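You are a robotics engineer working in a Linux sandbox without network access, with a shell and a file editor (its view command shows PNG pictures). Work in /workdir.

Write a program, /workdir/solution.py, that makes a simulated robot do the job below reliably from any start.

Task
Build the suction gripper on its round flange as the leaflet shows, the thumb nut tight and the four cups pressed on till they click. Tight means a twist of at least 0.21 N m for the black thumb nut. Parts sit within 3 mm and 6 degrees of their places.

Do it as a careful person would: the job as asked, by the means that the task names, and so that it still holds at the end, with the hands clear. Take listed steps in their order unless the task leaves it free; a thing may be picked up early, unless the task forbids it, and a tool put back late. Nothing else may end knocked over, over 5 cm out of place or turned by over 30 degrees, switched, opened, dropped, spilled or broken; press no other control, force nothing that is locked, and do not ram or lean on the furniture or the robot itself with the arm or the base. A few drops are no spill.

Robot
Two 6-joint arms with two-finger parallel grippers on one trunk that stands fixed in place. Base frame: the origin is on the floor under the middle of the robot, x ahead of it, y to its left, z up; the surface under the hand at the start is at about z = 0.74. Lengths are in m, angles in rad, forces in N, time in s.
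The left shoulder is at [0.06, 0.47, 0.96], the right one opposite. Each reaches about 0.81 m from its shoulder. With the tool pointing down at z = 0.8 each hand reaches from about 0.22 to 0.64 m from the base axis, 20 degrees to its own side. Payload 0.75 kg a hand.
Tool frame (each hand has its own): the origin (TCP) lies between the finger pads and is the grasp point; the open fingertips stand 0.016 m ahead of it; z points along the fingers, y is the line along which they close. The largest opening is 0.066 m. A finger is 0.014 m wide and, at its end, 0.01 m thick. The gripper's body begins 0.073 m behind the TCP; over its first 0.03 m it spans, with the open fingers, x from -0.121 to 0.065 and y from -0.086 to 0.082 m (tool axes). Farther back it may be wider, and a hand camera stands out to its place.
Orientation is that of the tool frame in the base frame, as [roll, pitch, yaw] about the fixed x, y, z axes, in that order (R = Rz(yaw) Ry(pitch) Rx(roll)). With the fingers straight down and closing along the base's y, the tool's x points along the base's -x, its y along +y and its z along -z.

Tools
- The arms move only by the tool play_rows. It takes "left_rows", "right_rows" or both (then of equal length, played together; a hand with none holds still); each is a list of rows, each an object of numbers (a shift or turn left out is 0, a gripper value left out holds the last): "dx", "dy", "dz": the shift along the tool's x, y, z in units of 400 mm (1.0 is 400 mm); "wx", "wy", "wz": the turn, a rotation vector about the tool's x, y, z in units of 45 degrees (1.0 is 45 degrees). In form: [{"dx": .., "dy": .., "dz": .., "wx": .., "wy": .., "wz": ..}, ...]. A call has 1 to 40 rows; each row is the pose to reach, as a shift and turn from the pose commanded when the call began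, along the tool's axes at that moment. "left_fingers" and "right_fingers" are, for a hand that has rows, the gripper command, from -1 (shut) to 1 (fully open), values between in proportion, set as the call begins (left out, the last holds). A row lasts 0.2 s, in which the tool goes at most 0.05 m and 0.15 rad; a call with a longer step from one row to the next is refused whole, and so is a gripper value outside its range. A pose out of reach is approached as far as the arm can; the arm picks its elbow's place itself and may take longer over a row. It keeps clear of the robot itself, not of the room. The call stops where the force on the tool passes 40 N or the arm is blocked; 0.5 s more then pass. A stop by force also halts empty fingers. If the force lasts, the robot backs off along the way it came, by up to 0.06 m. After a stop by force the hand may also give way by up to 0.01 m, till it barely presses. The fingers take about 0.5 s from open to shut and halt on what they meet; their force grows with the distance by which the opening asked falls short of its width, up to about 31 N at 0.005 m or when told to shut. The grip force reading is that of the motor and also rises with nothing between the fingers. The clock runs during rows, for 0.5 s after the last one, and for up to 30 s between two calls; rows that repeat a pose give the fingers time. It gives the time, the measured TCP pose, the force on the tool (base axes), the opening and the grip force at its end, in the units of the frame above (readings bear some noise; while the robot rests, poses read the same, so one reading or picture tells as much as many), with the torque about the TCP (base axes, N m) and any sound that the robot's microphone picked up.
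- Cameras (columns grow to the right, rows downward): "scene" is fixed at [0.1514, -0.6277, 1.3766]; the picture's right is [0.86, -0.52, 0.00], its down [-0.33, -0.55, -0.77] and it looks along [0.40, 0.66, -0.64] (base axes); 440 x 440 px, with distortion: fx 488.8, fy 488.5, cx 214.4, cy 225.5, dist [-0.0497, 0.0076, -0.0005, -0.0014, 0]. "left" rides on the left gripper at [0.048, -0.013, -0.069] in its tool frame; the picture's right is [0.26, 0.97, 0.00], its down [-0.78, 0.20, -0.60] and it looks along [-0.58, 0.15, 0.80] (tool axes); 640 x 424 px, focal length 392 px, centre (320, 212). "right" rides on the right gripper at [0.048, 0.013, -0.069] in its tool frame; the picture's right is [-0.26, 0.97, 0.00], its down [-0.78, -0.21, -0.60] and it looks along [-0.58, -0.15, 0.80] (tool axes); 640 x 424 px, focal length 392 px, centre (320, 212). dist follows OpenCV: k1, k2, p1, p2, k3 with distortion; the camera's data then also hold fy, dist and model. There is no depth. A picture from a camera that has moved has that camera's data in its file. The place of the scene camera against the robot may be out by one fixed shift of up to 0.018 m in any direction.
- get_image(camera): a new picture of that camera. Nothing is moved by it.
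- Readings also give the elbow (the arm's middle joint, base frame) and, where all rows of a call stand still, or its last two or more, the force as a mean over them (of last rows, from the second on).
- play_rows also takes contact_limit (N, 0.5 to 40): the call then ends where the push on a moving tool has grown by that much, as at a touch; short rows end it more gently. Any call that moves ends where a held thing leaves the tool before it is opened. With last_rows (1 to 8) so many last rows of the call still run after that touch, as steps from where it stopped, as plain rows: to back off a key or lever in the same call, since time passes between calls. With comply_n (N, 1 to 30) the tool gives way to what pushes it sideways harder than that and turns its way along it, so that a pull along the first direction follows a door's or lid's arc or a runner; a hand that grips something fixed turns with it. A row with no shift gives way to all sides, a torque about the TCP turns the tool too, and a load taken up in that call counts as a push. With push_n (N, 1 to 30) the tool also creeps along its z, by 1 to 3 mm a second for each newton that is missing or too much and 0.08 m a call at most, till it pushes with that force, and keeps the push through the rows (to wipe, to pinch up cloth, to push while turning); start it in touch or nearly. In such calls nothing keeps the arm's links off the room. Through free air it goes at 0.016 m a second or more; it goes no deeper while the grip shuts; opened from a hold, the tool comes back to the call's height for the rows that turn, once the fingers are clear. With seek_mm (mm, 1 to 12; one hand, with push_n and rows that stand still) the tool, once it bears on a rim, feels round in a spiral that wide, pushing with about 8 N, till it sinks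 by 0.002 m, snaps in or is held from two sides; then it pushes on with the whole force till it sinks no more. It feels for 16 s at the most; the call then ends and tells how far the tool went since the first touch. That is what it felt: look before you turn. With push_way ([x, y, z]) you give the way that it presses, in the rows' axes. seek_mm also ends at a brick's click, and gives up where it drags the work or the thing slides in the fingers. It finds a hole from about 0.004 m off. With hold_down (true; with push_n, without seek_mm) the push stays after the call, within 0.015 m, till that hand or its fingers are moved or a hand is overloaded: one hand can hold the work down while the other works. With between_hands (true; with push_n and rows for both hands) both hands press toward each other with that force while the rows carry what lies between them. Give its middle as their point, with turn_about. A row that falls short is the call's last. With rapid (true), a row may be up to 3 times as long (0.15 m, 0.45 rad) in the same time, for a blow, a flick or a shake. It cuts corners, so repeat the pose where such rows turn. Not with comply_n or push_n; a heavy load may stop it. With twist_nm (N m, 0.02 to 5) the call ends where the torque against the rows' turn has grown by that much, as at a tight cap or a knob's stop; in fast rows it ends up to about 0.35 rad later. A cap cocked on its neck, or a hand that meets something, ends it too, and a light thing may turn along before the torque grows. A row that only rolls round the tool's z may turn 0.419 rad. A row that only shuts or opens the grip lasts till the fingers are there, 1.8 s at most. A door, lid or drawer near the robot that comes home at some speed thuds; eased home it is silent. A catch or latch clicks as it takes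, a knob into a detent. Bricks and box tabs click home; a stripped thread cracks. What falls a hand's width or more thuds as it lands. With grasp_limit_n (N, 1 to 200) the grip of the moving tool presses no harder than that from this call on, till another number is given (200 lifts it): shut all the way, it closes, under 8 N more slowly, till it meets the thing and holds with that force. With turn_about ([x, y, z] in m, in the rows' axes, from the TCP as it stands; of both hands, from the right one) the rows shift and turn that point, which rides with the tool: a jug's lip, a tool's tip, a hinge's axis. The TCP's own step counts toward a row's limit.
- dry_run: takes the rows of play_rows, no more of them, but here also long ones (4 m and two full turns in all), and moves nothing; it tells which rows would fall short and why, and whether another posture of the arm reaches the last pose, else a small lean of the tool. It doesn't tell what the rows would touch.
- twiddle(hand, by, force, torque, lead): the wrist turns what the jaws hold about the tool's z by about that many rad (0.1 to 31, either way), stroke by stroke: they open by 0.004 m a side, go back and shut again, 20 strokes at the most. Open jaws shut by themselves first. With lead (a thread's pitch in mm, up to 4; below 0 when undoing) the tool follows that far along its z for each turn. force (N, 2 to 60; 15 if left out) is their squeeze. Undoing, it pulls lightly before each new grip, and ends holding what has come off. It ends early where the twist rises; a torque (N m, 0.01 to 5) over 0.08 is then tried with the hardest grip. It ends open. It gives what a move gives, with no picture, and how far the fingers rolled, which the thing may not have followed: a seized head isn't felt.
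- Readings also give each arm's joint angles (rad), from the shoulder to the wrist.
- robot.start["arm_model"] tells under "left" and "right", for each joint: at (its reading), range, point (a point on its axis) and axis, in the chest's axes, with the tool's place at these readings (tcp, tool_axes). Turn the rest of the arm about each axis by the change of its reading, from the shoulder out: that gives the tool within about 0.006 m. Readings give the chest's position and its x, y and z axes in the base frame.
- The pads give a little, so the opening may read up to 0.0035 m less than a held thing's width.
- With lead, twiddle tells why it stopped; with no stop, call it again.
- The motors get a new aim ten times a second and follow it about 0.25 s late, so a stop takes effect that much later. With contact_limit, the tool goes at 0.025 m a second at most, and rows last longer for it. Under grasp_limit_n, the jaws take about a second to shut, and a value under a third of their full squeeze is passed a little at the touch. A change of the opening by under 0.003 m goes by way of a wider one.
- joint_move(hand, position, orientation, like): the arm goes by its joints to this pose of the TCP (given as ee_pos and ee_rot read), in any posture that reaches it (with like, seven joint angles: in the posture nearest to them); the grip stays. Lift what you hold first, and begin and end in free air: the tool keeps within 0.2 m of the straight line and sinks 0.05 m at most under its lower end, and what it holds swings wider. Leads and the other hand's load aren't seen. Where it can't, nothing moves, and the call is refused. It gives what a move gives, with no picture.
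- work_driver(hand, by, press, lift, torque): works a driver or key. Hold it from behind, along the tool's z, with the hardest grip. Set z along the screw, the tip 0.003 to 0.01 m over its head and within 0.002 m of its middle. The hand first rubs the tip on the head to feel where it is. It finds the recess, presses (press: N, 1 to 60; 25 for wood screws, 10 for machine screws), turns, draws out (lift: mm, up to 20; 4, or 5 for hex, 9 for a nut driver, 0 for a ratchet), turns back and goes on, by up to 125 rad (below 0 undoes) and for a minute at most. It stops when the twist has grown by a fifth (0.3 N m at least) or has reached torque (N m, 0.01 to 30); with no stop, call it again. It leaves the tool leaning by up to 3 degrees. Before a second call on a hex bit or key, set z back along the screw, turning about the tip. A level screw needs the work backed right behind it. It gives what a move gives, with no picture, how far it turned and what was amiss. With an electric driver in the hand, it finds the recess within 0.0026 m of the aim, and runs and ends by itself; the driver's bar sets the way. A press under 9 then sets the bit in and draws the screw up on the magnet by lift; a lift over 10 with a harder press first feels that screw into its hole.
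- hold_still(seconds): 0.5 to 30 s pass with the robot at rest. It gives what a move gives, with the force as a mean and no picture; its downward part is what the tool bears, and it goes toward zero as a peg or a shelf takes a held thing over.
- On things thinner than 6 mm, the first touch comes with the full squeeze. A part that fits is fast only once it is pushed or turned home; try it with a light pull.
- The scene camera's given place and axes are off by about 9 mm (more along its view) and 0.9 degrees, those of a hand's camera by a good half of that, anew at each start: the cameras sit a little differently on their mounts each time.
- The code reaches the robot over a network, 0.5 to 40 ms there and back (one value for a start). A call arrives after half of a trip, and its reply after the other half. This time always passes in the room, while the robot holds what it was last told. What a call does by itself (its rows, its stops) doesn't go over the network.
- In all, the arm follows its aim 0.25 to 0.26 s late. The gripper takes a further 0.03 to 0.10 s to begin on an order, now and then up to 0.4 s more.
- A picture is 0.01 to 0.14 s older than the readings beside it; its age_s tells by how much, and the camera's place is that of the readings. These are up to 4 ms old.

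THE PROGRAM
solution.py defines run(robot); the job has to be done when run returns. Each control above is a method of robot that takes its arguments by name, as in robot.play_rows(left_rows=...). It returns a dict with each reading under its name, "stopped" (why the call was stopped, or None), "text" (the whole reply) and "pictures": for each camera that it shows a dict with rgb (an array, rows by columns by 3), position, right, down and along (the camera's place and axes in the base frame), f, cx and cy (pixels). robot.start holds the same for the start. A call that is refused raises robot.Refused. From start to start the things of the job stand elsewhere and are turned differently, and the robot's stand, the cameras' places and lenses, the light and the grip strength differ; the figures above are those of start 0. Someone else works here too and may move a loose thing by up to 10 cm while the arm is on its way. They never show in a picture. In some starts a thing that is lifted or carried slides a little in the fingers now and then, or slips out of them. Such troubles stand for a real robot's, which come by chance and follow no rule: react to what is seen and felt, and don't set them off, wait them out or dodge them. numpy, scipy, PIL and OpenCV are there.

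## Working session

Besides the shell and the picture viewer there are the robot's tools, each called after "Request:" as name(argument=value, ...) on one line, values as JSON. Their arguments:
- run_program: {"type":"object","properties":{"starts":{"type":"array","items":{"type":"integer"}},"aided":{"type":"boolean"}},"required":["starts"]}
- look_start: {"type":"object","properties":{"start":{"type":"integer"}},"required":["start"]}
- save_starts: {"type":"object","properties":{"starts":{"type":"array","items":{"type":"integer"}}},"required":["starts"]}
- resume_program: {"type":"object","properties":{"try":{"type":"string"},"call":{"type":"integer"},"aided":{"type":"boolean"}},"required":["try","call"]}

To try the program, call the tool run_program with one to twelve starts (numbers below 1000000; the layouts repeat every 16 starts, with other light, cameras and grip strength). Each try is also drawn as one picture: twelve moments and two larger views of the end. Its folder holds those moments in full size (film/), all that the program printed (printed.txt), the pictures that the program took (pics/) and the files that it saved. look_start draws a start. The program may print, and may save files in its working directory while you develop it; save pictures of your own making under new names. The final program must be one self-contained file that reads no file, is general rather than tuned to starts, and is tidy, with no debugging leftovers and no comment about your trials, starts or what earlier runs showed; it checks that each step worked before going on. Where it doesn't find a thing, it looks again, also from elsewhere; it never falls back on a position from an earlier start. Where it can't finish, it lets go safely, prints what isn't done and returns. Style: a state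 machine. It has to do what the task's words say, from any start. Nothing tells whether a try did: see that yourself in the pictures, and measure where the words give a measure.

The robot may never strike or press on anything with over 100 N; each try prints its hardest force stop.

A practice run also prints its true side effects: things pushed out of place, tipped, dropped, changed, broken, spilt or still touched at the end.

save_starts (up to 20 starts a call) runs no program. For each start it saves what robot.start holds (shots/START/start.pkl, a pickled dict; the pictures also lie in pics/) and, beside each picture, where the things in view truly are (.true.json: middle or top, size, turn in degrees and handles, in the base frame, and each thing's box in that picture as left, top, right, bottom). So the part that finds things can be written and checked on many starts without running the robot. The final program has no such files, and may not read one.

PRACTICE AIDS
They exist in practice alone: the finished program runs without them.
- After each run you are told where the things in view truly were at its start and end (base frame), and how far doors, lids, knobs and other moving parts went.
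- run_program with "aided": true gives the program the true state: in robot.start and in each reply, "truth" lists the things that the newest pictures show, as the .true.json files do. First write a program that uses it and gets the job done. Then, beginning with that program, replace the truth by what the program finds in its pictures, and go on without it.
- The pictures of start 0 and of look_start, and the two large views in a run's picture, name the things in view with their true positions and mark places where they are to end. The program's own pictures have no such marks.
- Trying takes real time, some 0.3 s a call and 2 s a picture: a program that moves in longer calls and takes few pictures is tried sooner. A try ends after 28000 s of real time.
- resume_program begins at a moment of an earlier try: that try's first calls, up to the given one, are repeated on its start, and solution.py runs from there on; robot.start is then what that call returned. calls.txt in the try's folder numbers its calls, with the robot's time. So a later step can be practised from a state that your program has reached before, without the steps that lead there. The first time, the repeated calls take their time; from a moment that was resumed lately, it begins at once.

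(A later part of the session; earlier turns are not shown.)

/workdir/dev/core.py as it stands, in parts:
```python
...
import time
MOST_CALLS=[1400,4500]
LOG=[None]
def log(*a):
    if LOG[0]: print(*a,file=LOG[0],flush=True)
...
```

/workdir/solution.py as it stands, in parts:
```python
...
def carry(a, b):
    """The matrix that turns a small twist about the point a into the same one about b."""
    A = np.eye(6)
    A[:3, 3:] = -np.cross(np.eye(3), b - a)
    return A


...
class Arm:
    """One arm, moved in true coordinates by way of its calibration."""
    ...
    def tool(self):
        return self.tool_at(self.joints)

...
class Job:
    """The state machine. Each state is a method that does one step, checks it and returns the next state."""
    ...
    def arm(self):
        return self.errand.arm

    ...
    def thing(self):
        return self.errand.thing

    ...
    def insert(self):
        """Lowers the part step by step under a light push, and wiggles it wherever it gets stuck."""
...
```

View /workdir/runs/028_start111/film.png

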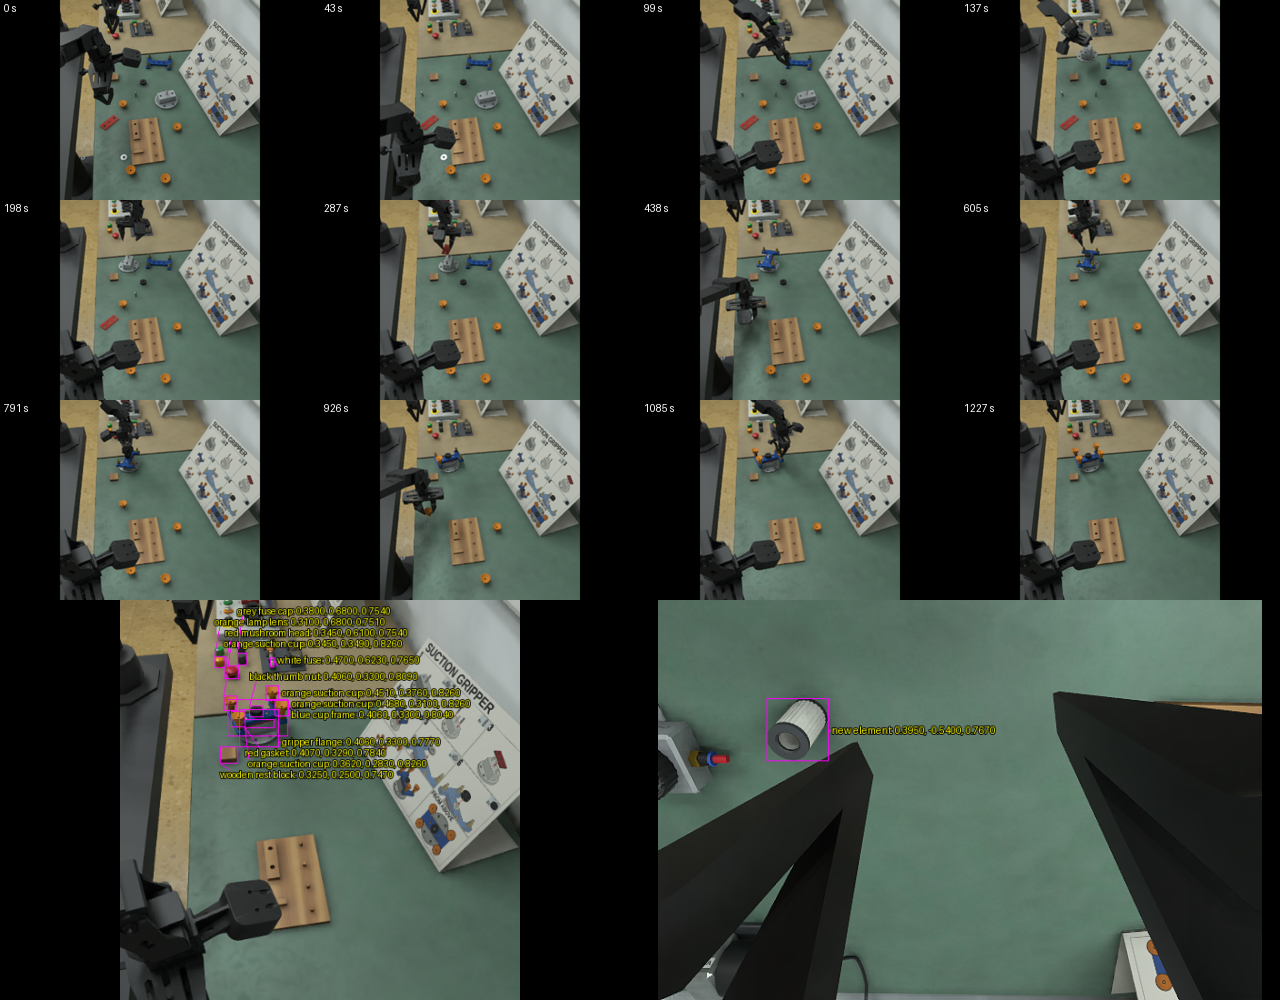

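```bash
cd /workdir; head -5 runs/028_start111/calls.txt; grep -c . runs/028_start111/calls.txt; cat src/c_view.py
```

```text
1 1.6 s joint_move
2 3.2 s joint_move
3 6.6 s play_rows
4 6.6 s get_image
5 10.8 s play_rows
760

# ---------------------------------------------------------------- pictures and edge fitting


TABLE = 740.0
CELL = 2.0      # the chart is a picture of the table from above, with columns along x and rows along y
CHART_FROM, CHART_SIZE = np.array([120.0, -620.0]), (370, 620)
CHART_X, CHART_Y = (CHART_FROM[k] + CELL * np.arange(CHART_SIZE[k]) for k in (0, 1))
MAT = np.array([0.81, 1.0, 0.85])   # the colour of the mat against a grey that is as light


def hue(rgb):
    return np.log(rgb[..., ::2] / rgb[..., 1:2])


@dataclass
class Match:
    """Model points, the picture edges found for them, and those edges' normals."""
    points: np.ndarray
    found: np.ndarray
    normals: np.ndarray
    tried: int


class View:
    """One picture of a hand camera, with the joint readings at which it was taken."""

    def __init__(self, picture, side, joints, opening):
        self.side, self.joints, self.opening = side, joints, opening
        self.rgb = np.ascontiguousarray(picture["rgb"])
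        self.f = picture["f"]
        self.centre = np.array([picture["cx"], picture["cy"]]) - 0.5
        self.size = np.array(self.rgb.shape[1::-1])
        self.camera = np.eye(4)
        self.tool = np.eye(4)
        self.blind = np.zeros(self.rgb.shape[:2], bool)
        self.slip = np.zeros(6)     # what the camera's pose differs by from the arm's model
        self.white = np.ones(3)     # what the camera reads for a grey as light as the mat
        self.smooth = cv2.GaussianBlur(np.sqrt(self.rgb.astype(np.float32) + 8) * 22, (0, 0), 0.7)
        self._flow, self._colours = {}, {}

    def cover_fingers(self):
        cover = np.zeros(self.blind.shape, np.uint8)
        for corners in both_fingers(FINGER, self.opening):
            hull = cv2.convexHull(np.rint(self.project(apply(self.tool, corners))).astype(np.int32))
            cv2.fillConvexPoly(cover, hull, 1)
        self.blind = cv2.dilate(cover, np.ones((7, 7), np.uint8)) > 0

    def cover(self, things):
        self.blind = self.blind | self.silhouettes(things, 4)
        self._flow, self._colours = {}, {}

    def sample(self):
        """The colours of some pixels all over the picture."""
        return cv2.blur(self.rgb, (5, 5))[::6, ::6][~self.blind[::6, ::6]] + 1.0

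    def balance(self, white):
        """Refines that guess of the white by the mat, if enough of it is in view."""
        pixels = self.sample()
        mat = pixels[(norm(hue(pixels) - hue(white * MAT), axis=1) < 0.12) & (pixels[:, 1] > 0.35 * white[1])]
        self.white, self._colours = np.median(mat, 0) / MAT if len(mat) > 600 else white, {}

    def coloured(self, name):
        if not self._colours:
            levels = self.rgb / self.white.astype(np.float32)
            levels = np.where(self.rgb > 247, np.maximum.reduce(cv2.split(levels))[..., None], levels)  # overexposed
            r, g, b = cv2.split(cv2.GaussianBlur(levels, (0, 0), 1.0))
            grey = (np.abs(r - g) < 0.1 * g + 0.02) & (np.abs(b - g) < 0.13 * g + 0.02)
            self._colours = {
                "mat": (g > 1.11 * r) & (g > 1.05 * b),
                "orange": (r > 1.24 * g) & (b < (0.4 + 0.12 * g) * g) & (r > 0.4),
                "red": (r > 1.75 * g) & (b > 0.6 * g) & (r > 0.35),
                "blue": (b > 1.3 * g) & (b > 1.7 * r) & (b > 0.25),
                "wood": (r > 1.1 * g) & (r < 1.7 * g) & (b > 0.47 * g) & (b < 0.85 * g),
                "black": grey & (g < 0.72),
                "metal": grey & (g > 0.5)}
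        return self._colours[name] & ~self.blind

    def tint(self, colour):
        """2 on or next to that colour, 0 behind the fingers, 1 elsewhere."""
        if ("tint", colour) not in self._colours:
            grown = cv2.dilate(self.coloured(colour).astype(np.uint8), np.ones((7, 7), np.uint8))
            self._colours["tint", colour] = (grown + 1) * ~self.blind
        return self._colours["tint", colour]

    @property
    def eye(self):
        return self.camera[:3, 3]

    def pixels(self, local):
        return self.centre + self.f * local[..., :2] / np.maximum(local[..., 2:], 1.0)

    def project(self, points):
        return self.pixels(apply(inv(self.camera), points))

    def rays(self, uv):
        uv = np.asarray(uv, float)
        return np.concatenate([(uv - self.centre) / self.f, np.ones_like(uv[..., :1])], -1) @ self.camera[:3, :3].T

    def on_level(self, uv, z):
        """Where the rays through the pixels meet the level z."""
        d = self.rays(uv)
        return self.eye + d * (z - self.eye[2]) / np.minimum(d[..., 2:], -1e-3)

    def at(self, image, uv):
        ij = np.minimum(np.maximum(uv + 0.5, 0), self.size - 1).astype(int)
        return image[ij[..., 1], ij[..., 0]]

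    def shows(self, uv, margin=3):
        """Which pixels are in the picture and not behind a finger."""
        return ((uv > margin) & (uv < self.size - 1 - margin)).all(-1) & ~self.at(self.blind, uv)

    def flow(self, blur):
        """Edge directions as complex numbers of twice the angle; their size is 1 on clear edges."""
        if blur not in self._flow:
            gx = cv2.Sobel(self.smooth, cv2.CV_32F, 1, 0) / 8
            gy = cv2.Sobel(self.smooth, cv2.CV_32F, 0, 1) / 8
            xx, xy, yy = (cv2.GaussianBlur(a.sum(2), (0, 0), blur) for a in (gx * gx, gx * gy, gy * gy))
            self._flow[blur] = ((xx - yy + 2j * xy) / (xx + yy + 16 / blur) * ~self.blind).astype(np.complex64)
        return self._flow[blur]

    def trace(self, edges, T):
        """Pixels and picture normals of edge points that are given in the frame T."""
        local = inv(self.camera) @ T
        uv = self.pixels(apply(local, edges[:, :3]))
        along = unit(self.pixels(apply(local, edges[:, :3] + 0.1 * edges[:, 3:])) - uv)
        return uv, along[:, ::-1] * (-1, 1)

    def facing(self, thing, others=()):
        """The edge points of the thing that neither it nor the others hide."""
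        edges = thing.shape.contours(apply(inv(thing.pose), self.eye))
        for other in self.in_front(thing, others):
            into = inv(other.pose)
            edges = edges[~other.shape.hides(apply(into @ thing.pose, edges[:, :3]), apply(into, self.eye))]
        return edges[apply(inv(self.camera) @ thing.pose, edges[:, :3])[:, 2] > 30]

    def in_front(self, thing, others):
        """Those of the others that may hide some of the thing."""
        things = [thing] + [other for other in others if other is not thing]
        rays = np.array([t.middle for t in things]) - self.eye
        spread = np.array([t.shape.size for t in things]) / norm(rays, axis=1)
        overlap = norm(unit(rays) - unit(rays[0]), axis=1) < 1.1 * (spread + spread[0])
        return [other for other, near in zip(things[1:], overlap[1:]) if near]

    def match(self, edges, T, reach):
        """Looks across each edge, up to reach pixels, for the nearest clear step in colour."""
        uv, normals = self.trace(edges, T)
        seen = self.shows(uv)
        edges, uv, normals = edges[seen], uv[seen], normals[seen]
        if not len(uv):
            return Match(edges[:, :3], uv, normals, 0)
        steps = np.arange(-reach - 1, reach + 1.01, 0.5)
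        grid = (uv[:, None] + normals[:, None] * steps[:, None]).astype(np.float32)
        along = (normals[:, None, ::-1] * (-1, 1)).astype(np.float32)
        profile = sum(cv2.remap(self.smooth, grid + k * along, None, cv2.INTER_LINEAR,
                                borderMode=cv2.BORDER_REPLICATE) for k in (-1, 0, 1)) / 3
        slope, steps = norm(profile[:, 2:] - profile[:, :-2], axis=2), steps[1:-1]
        peak = slope[:, 1:-1] * ((slope[:, 1:-1] >= slope[:, 2:]) & (slope[:, 1:-1] >= slope[:, :-2]))
        best = (np.minimum(peak, 25 + 0.1 * peak) * np.exp(-1.4 * (steps[1:-1] / reach) ** 2)).argmax(1)
        k = np.arange(len(best))
        a, b, c = slope[k, best], slope[k, best + 1], slope[k, best + 2]
        offset = steps[best + 1] + 0.5 * np.clip(0.5 * (a - c) / (a - 2 * b + c - 1e-9), -0.5, 0.5)
        found = uv + normals * offset[:, None]
        good = (peak[k, best] > 4.5) & self.shows(found)
        return Match(edges[good, :3], found[good], normals[good], len(uv))

    def misfit(self, match, T):
        """The pixel errors of a match, and their derivatives by a nudge of T."""
        arms = match.points @ T[:3, :3].T
        local = apply(inv(self.camera), arms + T[:3, 3])
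        errors = ((self.pixels(local) - match.found) * match.normals).sum(1)
        depth = local[:, 2:]
        slope = self.f / depth * np.c_[match.normals, -(match.normals * local[:, :2]).sum(1, keepdims=True) / depth]
        slope = slope @ self.camera[:3, :3].T
        return errors, np.c_[slope, np.cross(arms, slope)]

    def equations(self, match, T, scale):
        """Robust normal equations of a match for a nudge of T."""
        errors, J = self.misfit(match, T)
        weights = 1 / (1 + (errors / scale) ** 2) / (1 + scale ** 2)
        return J.T @ (J * weights[:, None]), J.T @ (weights * errors)

    def best_shift(self, edges, T, reach):
        """The score and the pixel shift at which the edges best line up with the picture."""
        uv, normals = self.trace(edges, T)
        near = (np.abs(uv - self.centre) < self.size / 2 + reach / 2).all(1)
        if near.sum() < 8:
            return 0.0, np.zeros(2)
        every = 1 + near.sum() // 250
        uv, normals = uv[near][::every], normals[near][::every]
        stride = 1 if reach <= 12 else 2
        steps = np.arange(-reach, reach + 1, stride)
        pad = 2 * reach + 2
        flow = np.pad(self.flow(float(stride)), pad)
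        ij = np.rint(uv).astype(int) + pad
        turn = ((normals[:, 0] - 1j * normals[:, 1]) ** 2).astype(np.complex64)
        scores = np.einsum("k,kij->ij", turn, flow[ij[:, 1, None, None] + steps[:, None],
                                                   ij[:, 0, None, None] + steps]).real
        scores *= 1 - 0.08 * (steps[:, None] ** 2 + steps ** 2) / reach ** 2
        i, j = np.unravel_index(scores.argmax(), scores.shape)
        return float(scores[i, j]) * every, np.array([steps[j], steps[i]], float)

    def support(self, thing, others, offsets, blur):
        """For each offset of the thing: how many of its edge points the picture bears out, and how many it shows."""
        edges = self.facing(thing, others)
        if not len(edges):
            return np.zeros((2, len(offsets)))
        edges = edges[::1 + len(edges) * len(offsets) // 12000]
        normals = self.trace(edges, thing.pose)[1]
        points = apply(inv(self.camera) @ thing.pose, edges[:, :3]).T.astype(np.float32)
        x, y, z = points[:, None] + (offsets @ self.camera[:3, :3]).T.astype(np.float32)[:, :, None]
        z = np.maximum(z, 1) / np.float32(self.f)
        u, v = x / z + np.float32(self.centre[0]), y / z + np.float32(self.centre[1])
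        flow = cv2.remap(self.flow(blur).view(np.float32).reshape(*self.blind.shape, 2), u, v, cv2.INTER_NEAREST)
        tint = cv2.remap(self.tint(KINDS[thing.kind].colour), u, v, cv2.INTER_NEAREST)
        weights = np.array([0, KINDS[thing.kind].off_colour, 1], np.float32)[tint]
        turn = (normals[:, 0] + 1j * normals[:, 1]) ** 2
        return ((flow[..., 0] * weights) @ turn.real + (flow[..., 1] * weights) @ turn.imag), (tint > 0).sum(1)

    def sees(self, thing):
        local = apply(inv(self.camera) @ thing.pose, thing.shape.skin[::5])
        return bool((self.shows(self.pixels(local)) & (local[:, 2] > 30) & (local[:, 2] < 520)).any())

    def silhouettes(self, things, margin):
        cover = np.zeros(self.blind.shape, np.uint8)
        for thing in filter(self.sees, things):
            for skin in thing.shape.skins:
                uv = np.clip(self.project(apply(thing.pose, skin)), -3000, 3000)
                cv2.fillConvexPoly(cover, cv2.convexHull(np.rint(uv).astype(np.int32)), 1)
        return cv2.dilate(cover, np.ones((2 * margin + 1,) * 2, np.uint8)) > 0

    def from_above(self, image, z):
        """The image laid out on the chart of the table, as if all in it were at the level z."""
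        to_camera = inv(self.camera)[:3] @ np.array([[CELL, 0, CHART_FROM[0]], [0, CELL, CHART_FROM[1]],
                                                     [0, 0, z], [0, 0, 1]])
        lens = np.array([[self.f, 0, self.centre[0]], [0, self.f, self.centre[1]], [0, 0, 1]])
        columns, rows = (np.arange(count, dtype=np.float32) for count in CHART_SIZE)
        a, b, c = to_camera[2].astype(np.float32)
        depth = a * columns + b * rows[:, None] + c
        laid = cv2.warpPerspective(image.astype(np.float32), lens @ to_camera, CHART_SIZE,
                                   flags=cv2.INTER_LINEAR | cv2.WARP_INVERSE_MAP)
        return laid * (np.maximum(np.minimum(2.6 - depth / 200, 1), 0) * (depth > 30))[..., None]

    def blobs(self, kind):
        """Middle pixels of the patches in full view that have the colour and size of that kind of thing."""
        looks = KINDS[kind]
        _, labels, stats, middles = cv2.connectedComponentsWithStats(self.coloured(looks.colour).astype(np.uint8))
        for k in np.flatnonzero(stats[1:, 4] > 20) + 1:
            a, b, c = self.on_level(middles[k] + [(0, 0), (1, 0), (0, 1)], TABLE + looks.level)
            if 0.6 < stats[k, 4] * norm(np.cross(b - a, c - a)) / looks.area < 1.7 and norm(a - self.eye) < 450:
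                patch = (labels == k).astype(np.uint8)
                rim = np.argwhere(cv2.dilate(patch, np.ones((9, 9), np.uint8)) > patch)[:, ::-1]
                if self.shows(rim, 0).all() and self.at(self.coloured("mat"), rim).mean() > 0.25:
                    yield middles[k]
```

```bash
cd /workdir && cat >> dev/core.py <<'EOF'

def with_drops(job,kinds,rng):
    """dev: lets go of one part of each of these kinds at a random moment of its carry."""
    kinds=list(kinds); left=[None]; plain=Arm.play
    def play(arm,path,opening=None,**o):
        if job.hold is None or arm is not job.arm or job.thing.kind not in kinds: left[0]=None; return plain(arm,path,opening,**o)
        if left[0] is None: left[0]=int(rng.integers(4,60))
        path=list(path)
        if left[0]>=len(path): left[0]-=len(path); return plain(arm,path,opening,**o)
        k=left[0]; left[0]=None; kinds.remove(job.thing.kind)
        if k: plain(arm,path[:k],opening,**o)
        rest=(path[k:]+path[-1:]*3)[:3]
        log('  FORCED DROP',job.thing.kind,(arm.tool@job.hold)[:3,3].round())
        plain(arm,rest,arm.opening+5); plain(arm,rest[-1:]*4,0); arm.aim=arm.joints
        return False
    Arm.play=play
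def start_no(): return int(os.getcwd().split('start')[-1])
EOF
cat > dev/wrap_drop.py <<'EOF'
import sys,os; sys.path.insert(0,'/workdir/dev')
import core, numpy as np
@core.guarded
def run(robot):
    n=core.start_no(); rng=np.random.default_rng(n); J=core.Job(robot)
    kinds=[['pin','washer','cup'],['pin','nut','frame'],['gasket','nut','cup'],['flange','washer','frame','pin']][n%4]
    core.with_drops(J,kinds,rng); J.run()
EOF
cp dev/wrap_drop.py solution.py; sed -i 's/MOST_CALLS=\[1400,4500\]/MOST_CALLS=[1800,4500]/' dev/core.py
```

```text
(no output)
```

Request:
run_program(starts=[112,113,114,115,117,119,120,121,122,124,125,127])

```text
start 112: the program ran to its end; ended at 1505 s after 667 calls; force stops 0; side effects: none; picture: runs/029_start112/film.png
truly, at the start (base frame, m): gripper flange middle [0.464, 0.042, 0.777], turned -102.0 degrees; dowel pin middle [0.417, -0.292, 0.755], turned -21.0 degrees; dowel pin middle [0.367, 0.148, 0.755], turned -88.0 degrees; red gasket middle [0.277, -0.048, 0.742], turned 83.0 degrees; blue cup frame middle [0.497, 0.248, 0.758], turned 140.0 degrees; thick washer middle [0.314, -0.261, 0.742], turned 4.0 degrees; black thumb nut middle [0.361, 0.089, 0.747], turned 141.0 degrees; orange suction cup middle [0.292, -0.131, 0.754], turned 72.0 degrees; orange suction cup middle [0.632, -0.185, 0.754], turned 180.0 degrees; orange suction cup middle [0.314, -0.192, 0.754], turned -63.0 degrees; orange suction cup middle [0.364, -0.026, 0.754], turned -50.0 degrees; wooden rest block middle [0.325, 0.2, 0.747], turned -90.0 degrees; wooden parts board middle [0.435, -0.175, 0.749], turned -90.0 degrees; white fuse middle [0.47, 0.573, 0.765], turned -90.0 degrees
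truly, at the end (base frame, m): gripper flange middle [0.316, 0.294, 0.777], turned -1.0 degrees; dowel pin middle [0.289, 0.295, 0.783], turned 50.0 degrees; dowel pin middle [0.303, 0.063, 0.744], turned 179.0 degrees; red gasket middle [0.277, -0.048, 0.742], turned 83.0 degrees; blue cup frame middle [0.497, 0.248, 0.758], turned 140.0 degrees; thick washer middle [0.314, -0.261, 0.742], turned 4.0 degrees; black thumb nut middle [0.361, 0.089, 0.747], turned 141.0 degrees; orange suction cup middle [0.292, -0.131, 0.754], turned 72.0 degrees; orange suction cup middle [0.632, -0.185, 0.754], turned 180.0 degrees; orange suction cup middle [0.314, -0.192, 0.754], turned -63.0 degrees; orange suction cup middle [0.364, -0.026, 0.754], turned -50.0 degrees; new element middle [0.395, -0.59, 0.767], turned -90.0 degrees; wooden rest block middle [0.325, 0.2, 0.747], turned -90.0 degrees; wooden parts board middle [0.435, -0.175, 0.749], turned -90.0 degrees; clogged element middle [0.435, -0.74, 0.799], turned -90.0 degrees
Not done: pin, gasket, frame, washer, nut, cup, cup, cup, cup (a part is nowhere to be seen).

start 113: the program ran to its end; ended at 1985 s after 751 calls; force stops 0; side effects: none; picture: runs/029_start113/film.png
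truly, at the start (base frame, m): gripper flange middle [0.35, 0.138, 0.777], turned -151.0 degrees; dowel pin middle [0.28, -0.025, 0.755], turned 33.0 degrees; dowel pin middle [0.425, -0.236, 0.755], turned -7.0 degrees; red gasket middle [0.534, 0.171, 0.751], turned 33.0 degrees; blue cup frame middle [0.465, 0.301, 0.758], turned -169.0 degrees; thick washer middle [0.372, -0.191, 0.742], turned 148.0 degrees; black thumb nut middle [0.507, 0.142, 0.747], turned -157.0 degrees; orange suction cup middle [0.314, -0.148, 0.754], turned 121.0 degrees; orange suction cup middle [0.54, 0.031, 0.754], turned 135.0 degrees; orange suction cup middle [0.454, 0.099, 0.754], turned 86.0 degrees; orange suction cup middle [0.563, -0.147, 0.754], turned 167.0 degrees; wooden rest block middle [0.325, 0.3, 0.747], turned -90.0 degrees; wooden parts board middle [0.435, -0.075, 0.749], turned -90.0 degrees; gripper leaflet middle [0.741, 0.15, 0.873], turned -93.0 degrees
truly, at the end (base frame, m): gripper flange middle [0.343, 0.178, 0.781], turned 1.0 degrees; dowel pin middle [0.404, 0.191, 0.744], turned -88.0 degrees; dowel pin middle [0.307, 0.001, 0.744], turned 0.0 degrees; red gasket middle [0.534, 0.171, 0.751], turned 33.0 degrees; blue cup frame middle [0.465, 0.301, 0.758], turned -169.0 degrees; thick washer middle [0.372, -0.191, 0.742], turned 148.0 degrees; black thumb nut middle [0.507, 0.142, 0.747], turned -157.0 degrees; orange suction cup middle [0.314, -0.148, 0.754], turned 121.0 degrees; orange suction cup middle [0.54, 0.031, 0.754], turned 135.0 degrees; orange suction cup middle [0.454, 0.099, 0.754], turned 86.0 degrees; orange suction cup middle [0.563, -0.147, 0.754], turned 167.0 degrees; new element middle [0.395, -0.49, 0.767], turned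 -90.0 degrees; wooden rest block middle [0.325, 0.3, 0.747], turned -90.0 degrees; clogged element middle [0.435, -0.64, 0.799], turned -90.0 degrees; wooden parts board middle [0.435, -0.075, 0.749], turned -90.0 degrees
Not done: pin, gasket, frame, washer, nut, cup, cup, cup, cup (the pin would not go on).

start 114: the program ran to its end; ended at 3012 s after 1801 calls; force stops 0; side effects: sg cup0 is still touched; picture: runs/029_start114/film.png
truly, at the start (base frame, m): gripper flange middle [0.368, 0.046, 0.777], turned 32.0 degrees; dowel pin middle [0.332, 0.138, 0.755], turned 18.0 degrees; red gasket middle [0.306, 0.281, 0.742], turned 72.0 degrees; blue cup frame middle [0.473, 0.257, 0.758], turned 18.0 degrees; thick washer middle [0.518, 0.087, 0.742], turned -165.0 degrees; black thumb nut middle [0.293, -0.271, 0.747], turned -96.0 degrees; orange suction cup middle [0.372, -0.347, 0.754], turned -77.0 degrees; orange suction cup middle [0.449, -0.332, 0.754], turned 84.0 degrees; orange suction cup middle [0.553, -0.181, 0.754], turned 131.0 degrees; orange suction cup middle [0.54, 0.03, 0.754], turned -111.0 degrees; wooden rest block middle [0.325, 0.2, 0.747], turned -90.0 degrees; wooden parts board middle [0.435, -0.175, 0.749], turned -90.0 degrees
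truly, at the end (base frame, m): gripper flange middle [0.326, 0.135, 0.777], turned 40.0 degrees; dowel pin middle [0.346, 0.153, 0.783], turned 164.0 degrees; dowel pin middle [0.305, 0.118, 0.783], turned -84.0 degrees; red gasket middle [0.326, 0.136, 0.784], turned -140.0 degrees; blue cup frame middle [0.326, 0.136, 0.804], turned 40.0 degrees; black thumb nut middle [0.326, 0.135, 0.809], turned 141.0 degrees; orange suction cup middle [0.308, 0.076, 0.853], turned -173.0 degrees; orange suction cup middle [0.306, 0.074, 0.826], turned 46.0 degrees; orange suction cup middle [0.559, -0.178, 0.754], turned 143.0 degrees; orange suction cup middle [0.346, 0.197, 0.826], turned -161.0 degrees; wooden rest block middle [0.326, 0.21, 0.747], turned -91.0 degrees; red mushroom head middle [0.345, 0.56, 0.754], turned -90.0 degrees; wooden parts board middle [0.435, -0.175, 0.749], turned -90.0 degrees; white fuse middle [0.47, 0.573, 0.765], turned -90.0 degrees; orange lamp lens middle [0.31, 0.63, 0.751], turned -90.0 degrees; grey fuse cap middle [0.38, 0.63, 0.754], turned -90.0 degrees
ERR TimeoutError('dev guard')

start 115: the program ran to its end; ended at 1418 s after 814 calls; force stops 0; side effects: none; picture: runs/029_start115/film.png
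truly, at the start (base frame, m): gripper flange middle [0.404, 0.001, 0.777], turned -177.0 degrees; dowel pin middle [0.382, -0.104, 0.755], turned -137.0 degrees; dowel pin middle [0.589, -0.25, 0.755], turned 22.0 degrees; red gasket middle [0.338, 0.144, 0.751], turned -100.0 degrees; blue cup frame middle [0.503, 0.241, 0.758], turned -11.0 degrees; thick washer middle [0.402, -0.246, 0.742], turned 174.0 degrees; black thumb nut middle [0.533, -0.062, 0.747], turned 109.0 degrees; orange suction cup middle [0.439, 0.111, 0.754], turned -55.0 degrees; orange suction cup middle [0.541, 0.001, 0.754], turned -153.0 degrees; orange suction cup middle [0.511, 0.118, 0.754], turned 31.0 degrees; orange suction cup middle [0.338, -0.172, 0.754], turned -159.0 degrees; wooden rest block middle [0.371, 0.15, 0.747], turned -88.0 degrees; wooden parts board middle [0.485, -0.225, 0.749], turned -90.0 degrees
truly, at the end (base frame, m): gripper flange middle [0.304, 0.069, 0.777], turned -143.0 degrees; dowel pin middle [0.283, 0.053, 0.783], turned 164.0 degrees; red gasket middle [0.303, 0.07, 0.784], turned -142.0 degrees; blue cup frame middle [0.304, 0.068, 0.804], turned -142.0 degrees; black thumb nut middle [0.304, 0.069, 0.809], turned 48.0 degrees; orange suction cup middle [0.327, 0.129, 0.826], turned 34.0 degrees; orange suction cup middle [0.368, 0.075, 0.826], turned -111.0 degrees; orange suction cup middle [0.239, 0.062, 0.826], turned -66.0 degrees; orange suction cup middle [0.281, 0.008, 0.826], turned -64.0 degrees; white fuse middle [0.52, 0.563, 0.765], turned -90.0 degrees; wooden parts board middle [0.485, -0.225, 0.749], turned -90.0 degrees; wooden rest block middle [0.374, 0.149, 0.747], turned -92.0 degrees; new element middle [0.445, -0.64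, 0.767], turned -90.0 degrees; clear relay middle [0.595, 0.535, 0.766], turned -90.0 degrees; dark parts rack middle [0.555, 0.585, 0.75], turned -90.0 degrees
The suction gripper is built.

start 117: the program ran to its end; ended at 521 s after 233 calls; force stops 0; side effects: none; picture: runs/029_start117/film.png
truly, at the start (base frame, m): gripper flange middle [0.518, -0.06, 0.777], turned -108.0 degrees; dowel pin middle [0.256, -0.041, 0.755], turned -92.0 degrees; dowel pin middle [0.369, -0.063, 0.755], turned -111.0 degrees; red gasket middle [0.323, 0.197, 0.742], turned -13.0 degrees; blue cup frame middle [0.539, 0.142, 0.758], turned 38.0 degrees; thick washer middle [0.392, -0.414, 0.742], turned 61.0 degrees; black thumb nut middle [0.407, 0.0, 0.747], turned -123.0 degrees; orange suction cup middle [0.503, -0.308, 0.762], turned -83.0 degrees; orange suction cup middle [0.268, -0.187, 0.754], turned -127.0 degrees; orange suction cup middle [0.343, -0.21, 0.754], turned -124.0 degrees; orange suction cup middle [0.318, -0.109, 0.754], turned 148.0 degrees; wooden rest block middle [0.325, 0.1, 0.747], turned -90.0 degrees; wooden parts board middle [0.459, -0.245, 0.749], turned -90.0 degrees
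truly, at the end (base frame, m): gripper flange middle [0.307, 0.009, 0.777], turned -75.0 degrees; dowel pin middle [0.314, -0.018, 0.783], turned -176.0 degrees; dowel pin middle [0.256, -0.038, 0.744], turned -101.0 degrees; red gasket middle [0.323, 0.197, 0.742], turned -13.0 degrees; blue cup frame middle [0.539, 0.142, 0.758], turned 38.0 degrees; thick washer middle [0.392, -0.414, 0.742], turned 61.0 degrees; orange suction cup middle [0.503, -0.308, 0.762], turned -83.0 degrees; orange suction cup middle [0.268, -0.187, 0.754], turned -127.0 degrees; orange suction cup middle [0.343, -0.21, 0.754], turned -124.0 degrees; orange suction cup middle [0.318, -0.109, 0.754], turned 148.0 degrees; red mushroom head middle [0.345, 0.46, 0.754], turned -90.0 degrees; orange lamp lens middle [0.31, 0.53, 0.751], turned -90.0 degrees; grey fuse cap middle [0.38, 0.53, 0.754], turned -90.0 degrees; white fuse middle [0.47, 0.473, 0.765], turned -90.0 degrees; white fuse middle [0.47, 0.513, 0.765], turned -90.0 degrees; wooden parts board middle [0.459, -0.245, 0.749], turned -90.0 degrees
Not done: pin, gasket, frame, washer, nut, cup, cup, cup, cup (a part is nowhere to be seen).

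start 119: the program ran to its end; ended at 1171 s after 676 calls; force stops 0; side effects: none; picture: runs/029_start119/film.png
truly, at the start (base frame, m): gripper flange middle [0.435, 0.165, 0.777], turned -120.0 degrees; dowel pin middle [0.414, 0.071, 0.755], turned 80.0 degrees; dowel pin middle [0.508, -0.124, 0.763], turned -15.0 degrees; red gasket middle [0.361, 0.396, 0.742], turned 30.0 degrees; blue cup frame middle [0.52, 0.355, 0.758], turned -149.0 degrees; thick washer middle [0.386, -0.153, 0.742], turned 45.0 degrees; black thumb nut middle [0.32, 0.089, 0.747], turned 102.0 degrees; orange suction cup middle [0.63, -0.106, 0.754], turned 20.0 degrees; orange suction cup middle [0.309, 0.01, 0.754], turned 72.0 degrees; orange suction cup middle [0.326, -0.106, 0.754], turned -36.0 degrees; orange suction cup middle [0.577, 0.196, 0.754], turned 129.0 degrees; wooden parts board middle [0.451, -0.078, 0.749], turned -83.0 degrees; wooden rest block middle [0.375, 0.3, 0.747], turned -90.0 degrees
truly, at the end (base frame, m): gripper flange middle [0.431, 0.168, 0.777], turned -170.0 degrees; dowel pin middle [0.457, 0.173, 0.783], turned 22.0 degrees; dowel pin middle [0.404, 0.163, 0.783], turned 62.0 degrees; red gasket middle [0.431, 0.168, 0.784], turned -170.0 degrees; blue cup frame middle [0.431, 0.167, 0.804], turned 10.0 degrees; black thumb nut middle [0.431, 0.168, 0.809], turned 4.0 degrees; orange suction cup middle [0.491, 0.144, 0.826], turned 115.0 degrees; orange suction cup middle [0.479, 0.211, 0.826], turned -139.0 degrees; orange suction cup middle [0.383, 0.124, 0.826], turned 62.0 degrees; orange suction cup middle [0.371, 0.191, 0.826], turned -35.0 degrees; wooden rest block middle [0.375, 0.3, 0.747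], turned -90.0 degrees; new element middle [0.445, -0.49, 0.767], turned -90.0 degrees; clogged element middle [0.485, -0.64, 0.799], turned -90.0 degrees; red mushroom head middle [0.395, 0.66, 0.754], turned -90.0 degrees; orange lamp lens middle [0.36, 0.73, 0.751], turned -90.0 degrees; grey fuse cap middle [0.43, 0.73, 0.754], turned -90.0 degrees
The suction gripper is built.

start 120: the program ran to its end; ended at 1214 s after 753 calls; force stops 0; side effects: none; picture: runs/029_start120/film.png
truly, at the start (base frame, m): gripper flange middle [0.423, 0.058, 0.777], turned -171.0 degrees; dowel pin middle [0.341, -0.214, 0.755], turned -119.0 degrees; dowel pin middle [0.32, 0.161, 0.755], turned 102.0 degrees; red gasket middle [0.617, 0.185, 0.742], turned 159.0 degrees; blue cup frame middle [0.497, 0.314, 0.758], turned -103.0 degrees; thick washer middle [0.509, -0.282, 0.742], turned -63.0 degrees; black thumb nut middle [0.322, 0.117, 0.747], turned -120.0 degrees; orange suction cup middle [0.318, 0.281, 0.754], turned -162.0 degrees; orange suction cup middle [0.618, -0.244, 0.754], turned 179.0 degrees; orange suction cup middle [0.558, 0.028, 0.754], turned -70.0 degrees; orange suction cup middle [0.544, 0.105, 0.754], turned -20.0 degrees; wooden rest block middle [0.375, 0.25, 0.747], turned -90.0 degrees; wooden parts board middle [0.485, -0.125, 0.749], turned -90.0 degrees; white fuse middle [0.52, 0.623, 0.765], turned -90.0 degrees; white fuse middle [0.52, 0.663, 0.765], turned -90.0 degrees; gripper leaflet middle [0.792, 0.128, 0.873], turned -89.0 degrees
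truly, at the end (base frame, m): gripper flange middle [0.429, 0.125, 0.777], turned 57.0 degrees; dowel pin middle [0.414, 0.102, 0.783], turned 90.0 degrees; dowel pin middle [0.443, 0.148, 0.783], turned 48.0 degrees; red gasket middle [0.428, 0.124, 0.784], turned 58.0 degrees; blue cup frame middle [0.428, 0.124, 0.804], turned -124.0 degrees; black thumb nut middle [0.429, 0.125, 0.809], turned -177.0 degrees; orange suction cup middle [0.369, 0.098, 0.826], turned -49.0 degrees; orange suction cup middle [0.425, 0.06, 0.826], turned -166.0 degrees; orange suction cup middle [0.431, 0.189, 0.826], turned 29.0 degrees; orange suction cup middle [0.487, 0.151, 0.826], turned -84.0 degrees; wooden rest block middle [0.375, 0.25, 0.747], turned -90.0 degrees; new element middle [0.445, -0.54, 0.767], turned -90.0 degrees; clogged element middle [0.485, -0.69, 0.799], turned -90.0 degrees; wooden parts board middle [0.485, -0.125, 0.749], turned -90.0 degrees
The suction gripper is built.

start 121: the program ran to its end; ended at 1632 s after 913 calls; force stops 0; side effects: none; picture: runs/029_start121/film.png
truly, at the start (base frame, m): gripper flange middle [0.389, -0.047, 0.777], turned -91.0 degrees; dowel pin middle [0.526, -0.408, 0.755], turned 162.0 degrees; dowel pin middle [0.326, 0.048, 0.755], turned -141.0 degrees; red gasket middle [0.397, 0.056, 0.742], turned -160.0 degrees; blue cup frame middle [0.533, 0.03, 0.758], turned -165.0 degrees; thick washer middle [0.279, -0.183, 0.742], turned -116.0 degrees; black thumb nut middle [0.286, -0.102, 0.747], turned 81.0 degrees; orange suction cup middle [0.297, -0.011, 0.754], turned -141.0 degrees; orange suction cup middle [0.575, -0.155, 0.754], turned 12.0 degrees; orange suction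 cup middle [0.317, -0.316, 0.754], turned -43.0 degrees; orange suction cup middle [0.586, -0.245, 0.754], turned 120.0 degrees; wooden rest block middle [0.325, 0.1, 0.747], turned -90.0 degrees; wooden parts board middle [0.435, -0.275, 0.749], turned -90.0 degrees
truly, at the end (base frame, m): gripper flange middle [0.451, 0.173, 0.777], turned -90.0 degrees; dowel pin middle [0.451, 0.147, 0.783], turned -137.0 degrees; dowel pin middle [0.451, 0.201, 0.783], turned -119.0 degrees; red gasket middle [0.45, 0.174, 0.784], turned 90.0 degrees; blue cup frame middle [0.451, 0.174, 0.804], turned -90.0 degrees; thick washer middle [0.45, 0.174, 0.8], turned 135.0 degrees; black thumb nut middle [0.381, 0.052, 0.756], turned 91.0 degrees; orange suction cup middle [0.297, -0.011, 0.754], turned -141.0 degrees; orange suction cup middle [0.575, -0.155, 0.754], turned 12.0 degrees; orange suction cup middle [0.324, -0.336, 0.754], turned -24.0 degrees; orange suction cup middle [0.586, -0.245, 0.754], turned 120.0 degrees; red mushroom head middle [0.345, 0.46, 0.754], turned -90.0 degrees; orange lamp lens middle [0.31, 0.53, 0.751], turned -90.0 degrees; grey fuse cap middle [0.38, 0.53, 0.754], turned -90.0 degrees; white fuse middle [0.47, 0.473, 0.765], turned -90.0 degrees; white fuse middle [0.47, 0.513, 0.765], turned -90.0 degrees
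Not done: nut, cup, cup, cup, cup (the nut would not go on).

start 122: the program ran to its end; ended at 3019 s after 1801 calls; force stops 0; side effects: none; picture: runs/029_start122/film.png
truly, at the start (base frame, m): gripper flange middle [0.372, 0.171, 0.777], turned -179.0 degrees; dowel pin middle [0.481, -0.029, 0.763], turned -157.0 degrees; dowel pin middle [0.428, -0.194, 0.763], turned -172.0 degrees; red gasket middle [0.381, 0.386, 0.742], turned -58.0 degrees; blue cup frame middle [0.543, 0.352, 0.758], turned 141.0 degrees; thick washer middle [0.379, 0.084, 0.742], turned 113.0 degrees; black thumb nut middle [0.292, -0.178, 0.747], turned -37.0 degrees; orange suction cup middle [0.383, 0.283, 0.754], turned 175.0 degrees; orange suction cup middle [0.28, -0.032, 0.754], turned 71.0 degrees; orange suction cup middle [0.297, 0.082, 0.754], turned 14.0 degrees; orange suction cup middle [0.545, 0.125, 0.754], turned -74.0 degrees; wooden parts board middle [0.421, -0.099, 0.749], turned -91.0 degrees; wooden rest block middle [0.325, 0.3, 0.747], turned -90.0 degrees; new element middle [0.395, -0.49, 0.767], turned -90.0 degrees
truly, at the end (base frame, m): gripper flange middle [0.296, 0.158, 0.777], turned 101.0 degrees; blue cup frame middle [0.296, 0.158, 0.804], turned 101.0 degrees; thick washer middle [0.297, 0.159, 0.8], turned -130.0 degrees; black thumb nut middle [0.296, 0.158, 0.809], turned -49.0 degrees; orange suction cup middle [0.38, 0.285, 0.754], turned 173.0 degrees; orange suction cup middle [0.279, -0.029, 0.754], turned 77.0 degrees; orange suction cup middle [0.34, 0.11, 0.826], turned 34.0 degrees; orange suction cup middle [0.54, 0.127, 0.754], turned -76.0 degrees; gripper leaflet middle [0.771, 0.131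, 0.873], turned -83.0 degrees; wooden parts board middle [0.421, -0.099, 0.749], turned -91.0 degrees; new element middle [0.395, -0.49, 0.767], turned -90.0 degrees; wooden rest block middle [0.325, 0.3, 0.747], turned -90.0 degrees; clogged element middle [0.435, -0.64, 0.799], turned -90.0 degrees
ERR TimeoutError('dev guard')

start 124: the program ran to its end; ended at 1092 s after 648 calls; force stops 0; side effects: none; picture: runs/029_start124/film.png
truly, at the start (base frame, m): gripper flange middle [0.534, 0.337, 0.777], turned 159.0 degrees; dowel pin middle [0.325, -0.157, 0.755], turned -13.0 degrees; dowel pin middle [0.461, -0.058, 0.763], turned -41.0 degrees; red gasket middle [0.415, 0.157, 0.742], turned 38.0 degrees; blue cup frame middle [0.569, 0.182, 0.758], turned 80.0 degrees; thick washer middle [0.307, -0.009, 0.742], turned -151.0 degrees; black thumb nut middle [0.496, 0.052, 0.747], turned -100.0 degrees; orange suction cup middle [0.351, 0.068, 0.754], turned -96.0 degrees; orange suction cup middle [0.437, 0.042, 0.754], turned -35.0 degrees; orange suction cup middle [0.582, 0.023, 0.754], turned -101.0 degrees; orange suction cup middle [0.414, -0.04, 0.762], turned 67.0 degrees; wooden parts board middle [0.462, -0.12, 0.749], turned -95.0 degrees; wooden rest block middle [0.375, 0.25, 0.747], turned -90.0 degrees
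truly, at the end (base frame, m): gripper flange middle [0.539, 0.338, 0.777], turned 91.0 degrees; dowel pin middle [0.539, 0.311, 0.783], turned -142.0 degrees; dowel pin middle [0.538, 0.365, 0.783], turned -111.0 degrees; red gasket middle [0.539, 0.339, 0.784], turned 92.0 degrees; blue cup frame middle [0.539, 0.337, 0.804], turned 91.0 degrees; black thumb nut middle [0.539, 0.338, 0.809], turned 118.0 degrees; orange suction cup middle [0.507, 0.282, 0.826], turned -163.0 degrees; orange suction cup middle [0.504, 0.392, 0.826], turned -53.0 degrees; orange suction cup middle [0.574, 0.283, 0.826], turned -28.0 degrees; orange suction cup middle [0.572, 0.393, 0.826], turned 139.0 degrees; wooden rest block middle [0.375, 0.25, 0.747], turned -90.0 degrees; new element middle [0.445, -0.54, 0.767], turned -90.0 degrees; red mushroom head middle [0.395, 0.61, 0.754], turned -90.0 degrees; orange lamp lens middle [0.36, 0.68, 0.751], turned -90.0 degrees; white fuse middle [0.52, 0.623, 0.765], turned -90.0 degrees; clogged element middle [0.485, -0.69, 0.799], turned -90.0 degrees
The suction gripper is built.

start 125: the program ran to its end; ended at 481 s after 995 calls; force stops 0; side effects: none; picture: runs/029_start125/film.png
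truly, at the start (base frame, m): gripper flange middle [0.455, -0.01, 0.777], turned -90.0 degrees; dowel pin middle [0.362, -0.074, 0.755], turned -78.0 degrees; dowel pin middle [0.579, -0.095, 0.755], turned -23.0 degrees; red gasket middle [0.347, 0.014, 0.742], turned -15.0 degrees; blue cup frame middle [0.489, 0.165, 0.758], turned 84.0 degrees; thick washer middle [0.49, -0.09, 0.742], turned -93.0 degrees; black thumb nut middle [0.309, -0.287, 0.747], turned -99.0 degrees; orange suction cup middle [0.559, -0.027, 0.754], turned -152.0 degrees; orange suction cup middle [0.457, -0.306, 0.762], turned -41.0 degrees; orange suction cup middle [0.572, -0.332, 0.754], turned -98.0 degrees; orange suction cup middle [0.596, -0.244, 0.754], turned -129.0 degrees; wooden rest block middle [0.375, 0.15, 0.747], turned -90.0 degrees; wooden parts board middle [0.447, -0.243, 0.749], turned -104.0 degrees
truly, at the end (base frame, m): gripper flange middle [0.359, 0.24, 0.777], turned -30.0 degrees; dowel pin middle [0.334, 0.142, 0.744], turned 82.0 degrees; dowel pin middle [0.336, 0.254, 0.783], turned 129.0 degrees; blue cup frame middle [0.489, 0.165, 0.758], turned 84.0 degrees; black thumb nut middle [0.309, -0.287, 0.747], turned -99.0 degrees; orange suction cup middle [0.559, -0.027, 0.754], turned -152.0 degrees; orange suction cup middle [0.457, -0.306, 0.762], turned -41.0 degrees; orange suction cup middle [0.572, -0.332, 0.754], turned -98.0 degrees; orange suction cup middle [0.596, -0.244, 0.754], turned -129.0 degrees; wooden rest block middle [0.375, 0.15, 0.747], turned -90.0 degrees; red mushroom head middle [0.395, 0.51, 0.754], turned -90.0 degrees; wooden parts board middle [0.447, -0.243, 0.749], turned -104.0 degrees; grey fuse cap middle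 [0.43, 0.58, 0.754], turned -90.0 degrees; orange lamp lens middle [0.36, 0.58, 0.751], turned -90.0 degrees; new element middle [0.445, -0.64, 0.767], turned -90.0 degrees; dark parts rack middle [0.555, 0.585, 0.75], turned -90.0 degrees
Not done: pin, gasket, frame, washer, nut, cup, cup, cup, cup (a part is nowhere to be seen).

start 127: the program ran to its end; ended at 649 s after 320 calls; force stops 0; side effects: none; picture: runs/029_start127/film.png
truly, at the start (base frame, m): gripper flange middle [0.552, 0.065, 0.777], turned -172.0 degrees; dowel pin middle [0.269, 0.136, 0.755], turned -31.0 degrees; dowel pin middle [0.42, 0.112, 0.755], turned -50.0 degrees; red gasket middle [0.297, -0.019, 0.742], turned -140.0 degrees; blue cup frame middle [0.563, 0.327, 0.758], turned 166.0 degrees; thick washer middle [0.347, -0.187, 0.742], turned 158.0 degrees; black thumb nut middle [0.463, 0.191, 0.747], turned -109.0 degrees; orange suction cup middle [0.369, -0.249, 0.754], turned 161.0 degrees; orange suction cup middle [0.566, -0.096, 0.754], turned -100.0 degrees; orange suction cup middle [0.36, 0.058, 0.754], turned 77.0 degrees; orange suction cup middle [0.482, -0.297, 0.754], turned -180.0 degrees; wooden parts board middle [0.435, -0.125, 0.749], turned -90.0 degrees; wooden rest block middle [0.325, 0.25, 0.747], turned -90.0 degrees
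truly, at the end (base frame, m): gripper flange middle [0.405, 0.328, 0.777], turned -14.0 degrees; dowel pin middle [0.291, 0.05, 0.744], turned 0.0 degrees; dowel pin middle [0.431, 0.322, 0.783], turned 130.0 degrees; red gasket middle [0.297, -0.019, 0.742], turned -140.0 degrees; blue cup frame middle [0.563, 0.327, 0.758], turned 166.0 degrees; thick washer middle [0.347, -0.187, 0.742], turned 158.0 degrees; black thumb nut middle [0.446, 0.218, 0.747], turned -2.0 degrees; orange suction cup middle [0.369, -0.249, 0.754], turned 161.0 degrees; orange suction cup middle [0.36, 0.058, 0.754], turned 77.0 degrees; orange suction cup middle [0.482, -0.297, 0.754], turned -180.0 degrees; new element middle [0.395, -0.54, 0.767], turned -90.0 degrees; wooden rest block middle [0.325, 0.25, 0.747], turned -90.0 degrees; wooden parts board middle [0.435, -0.125, 0.749], turned -90.0 degrees
Not done: pin, gasket, frame, washer, nut, cup, cup, cup, cup (a part is nowhere to be seen).
```

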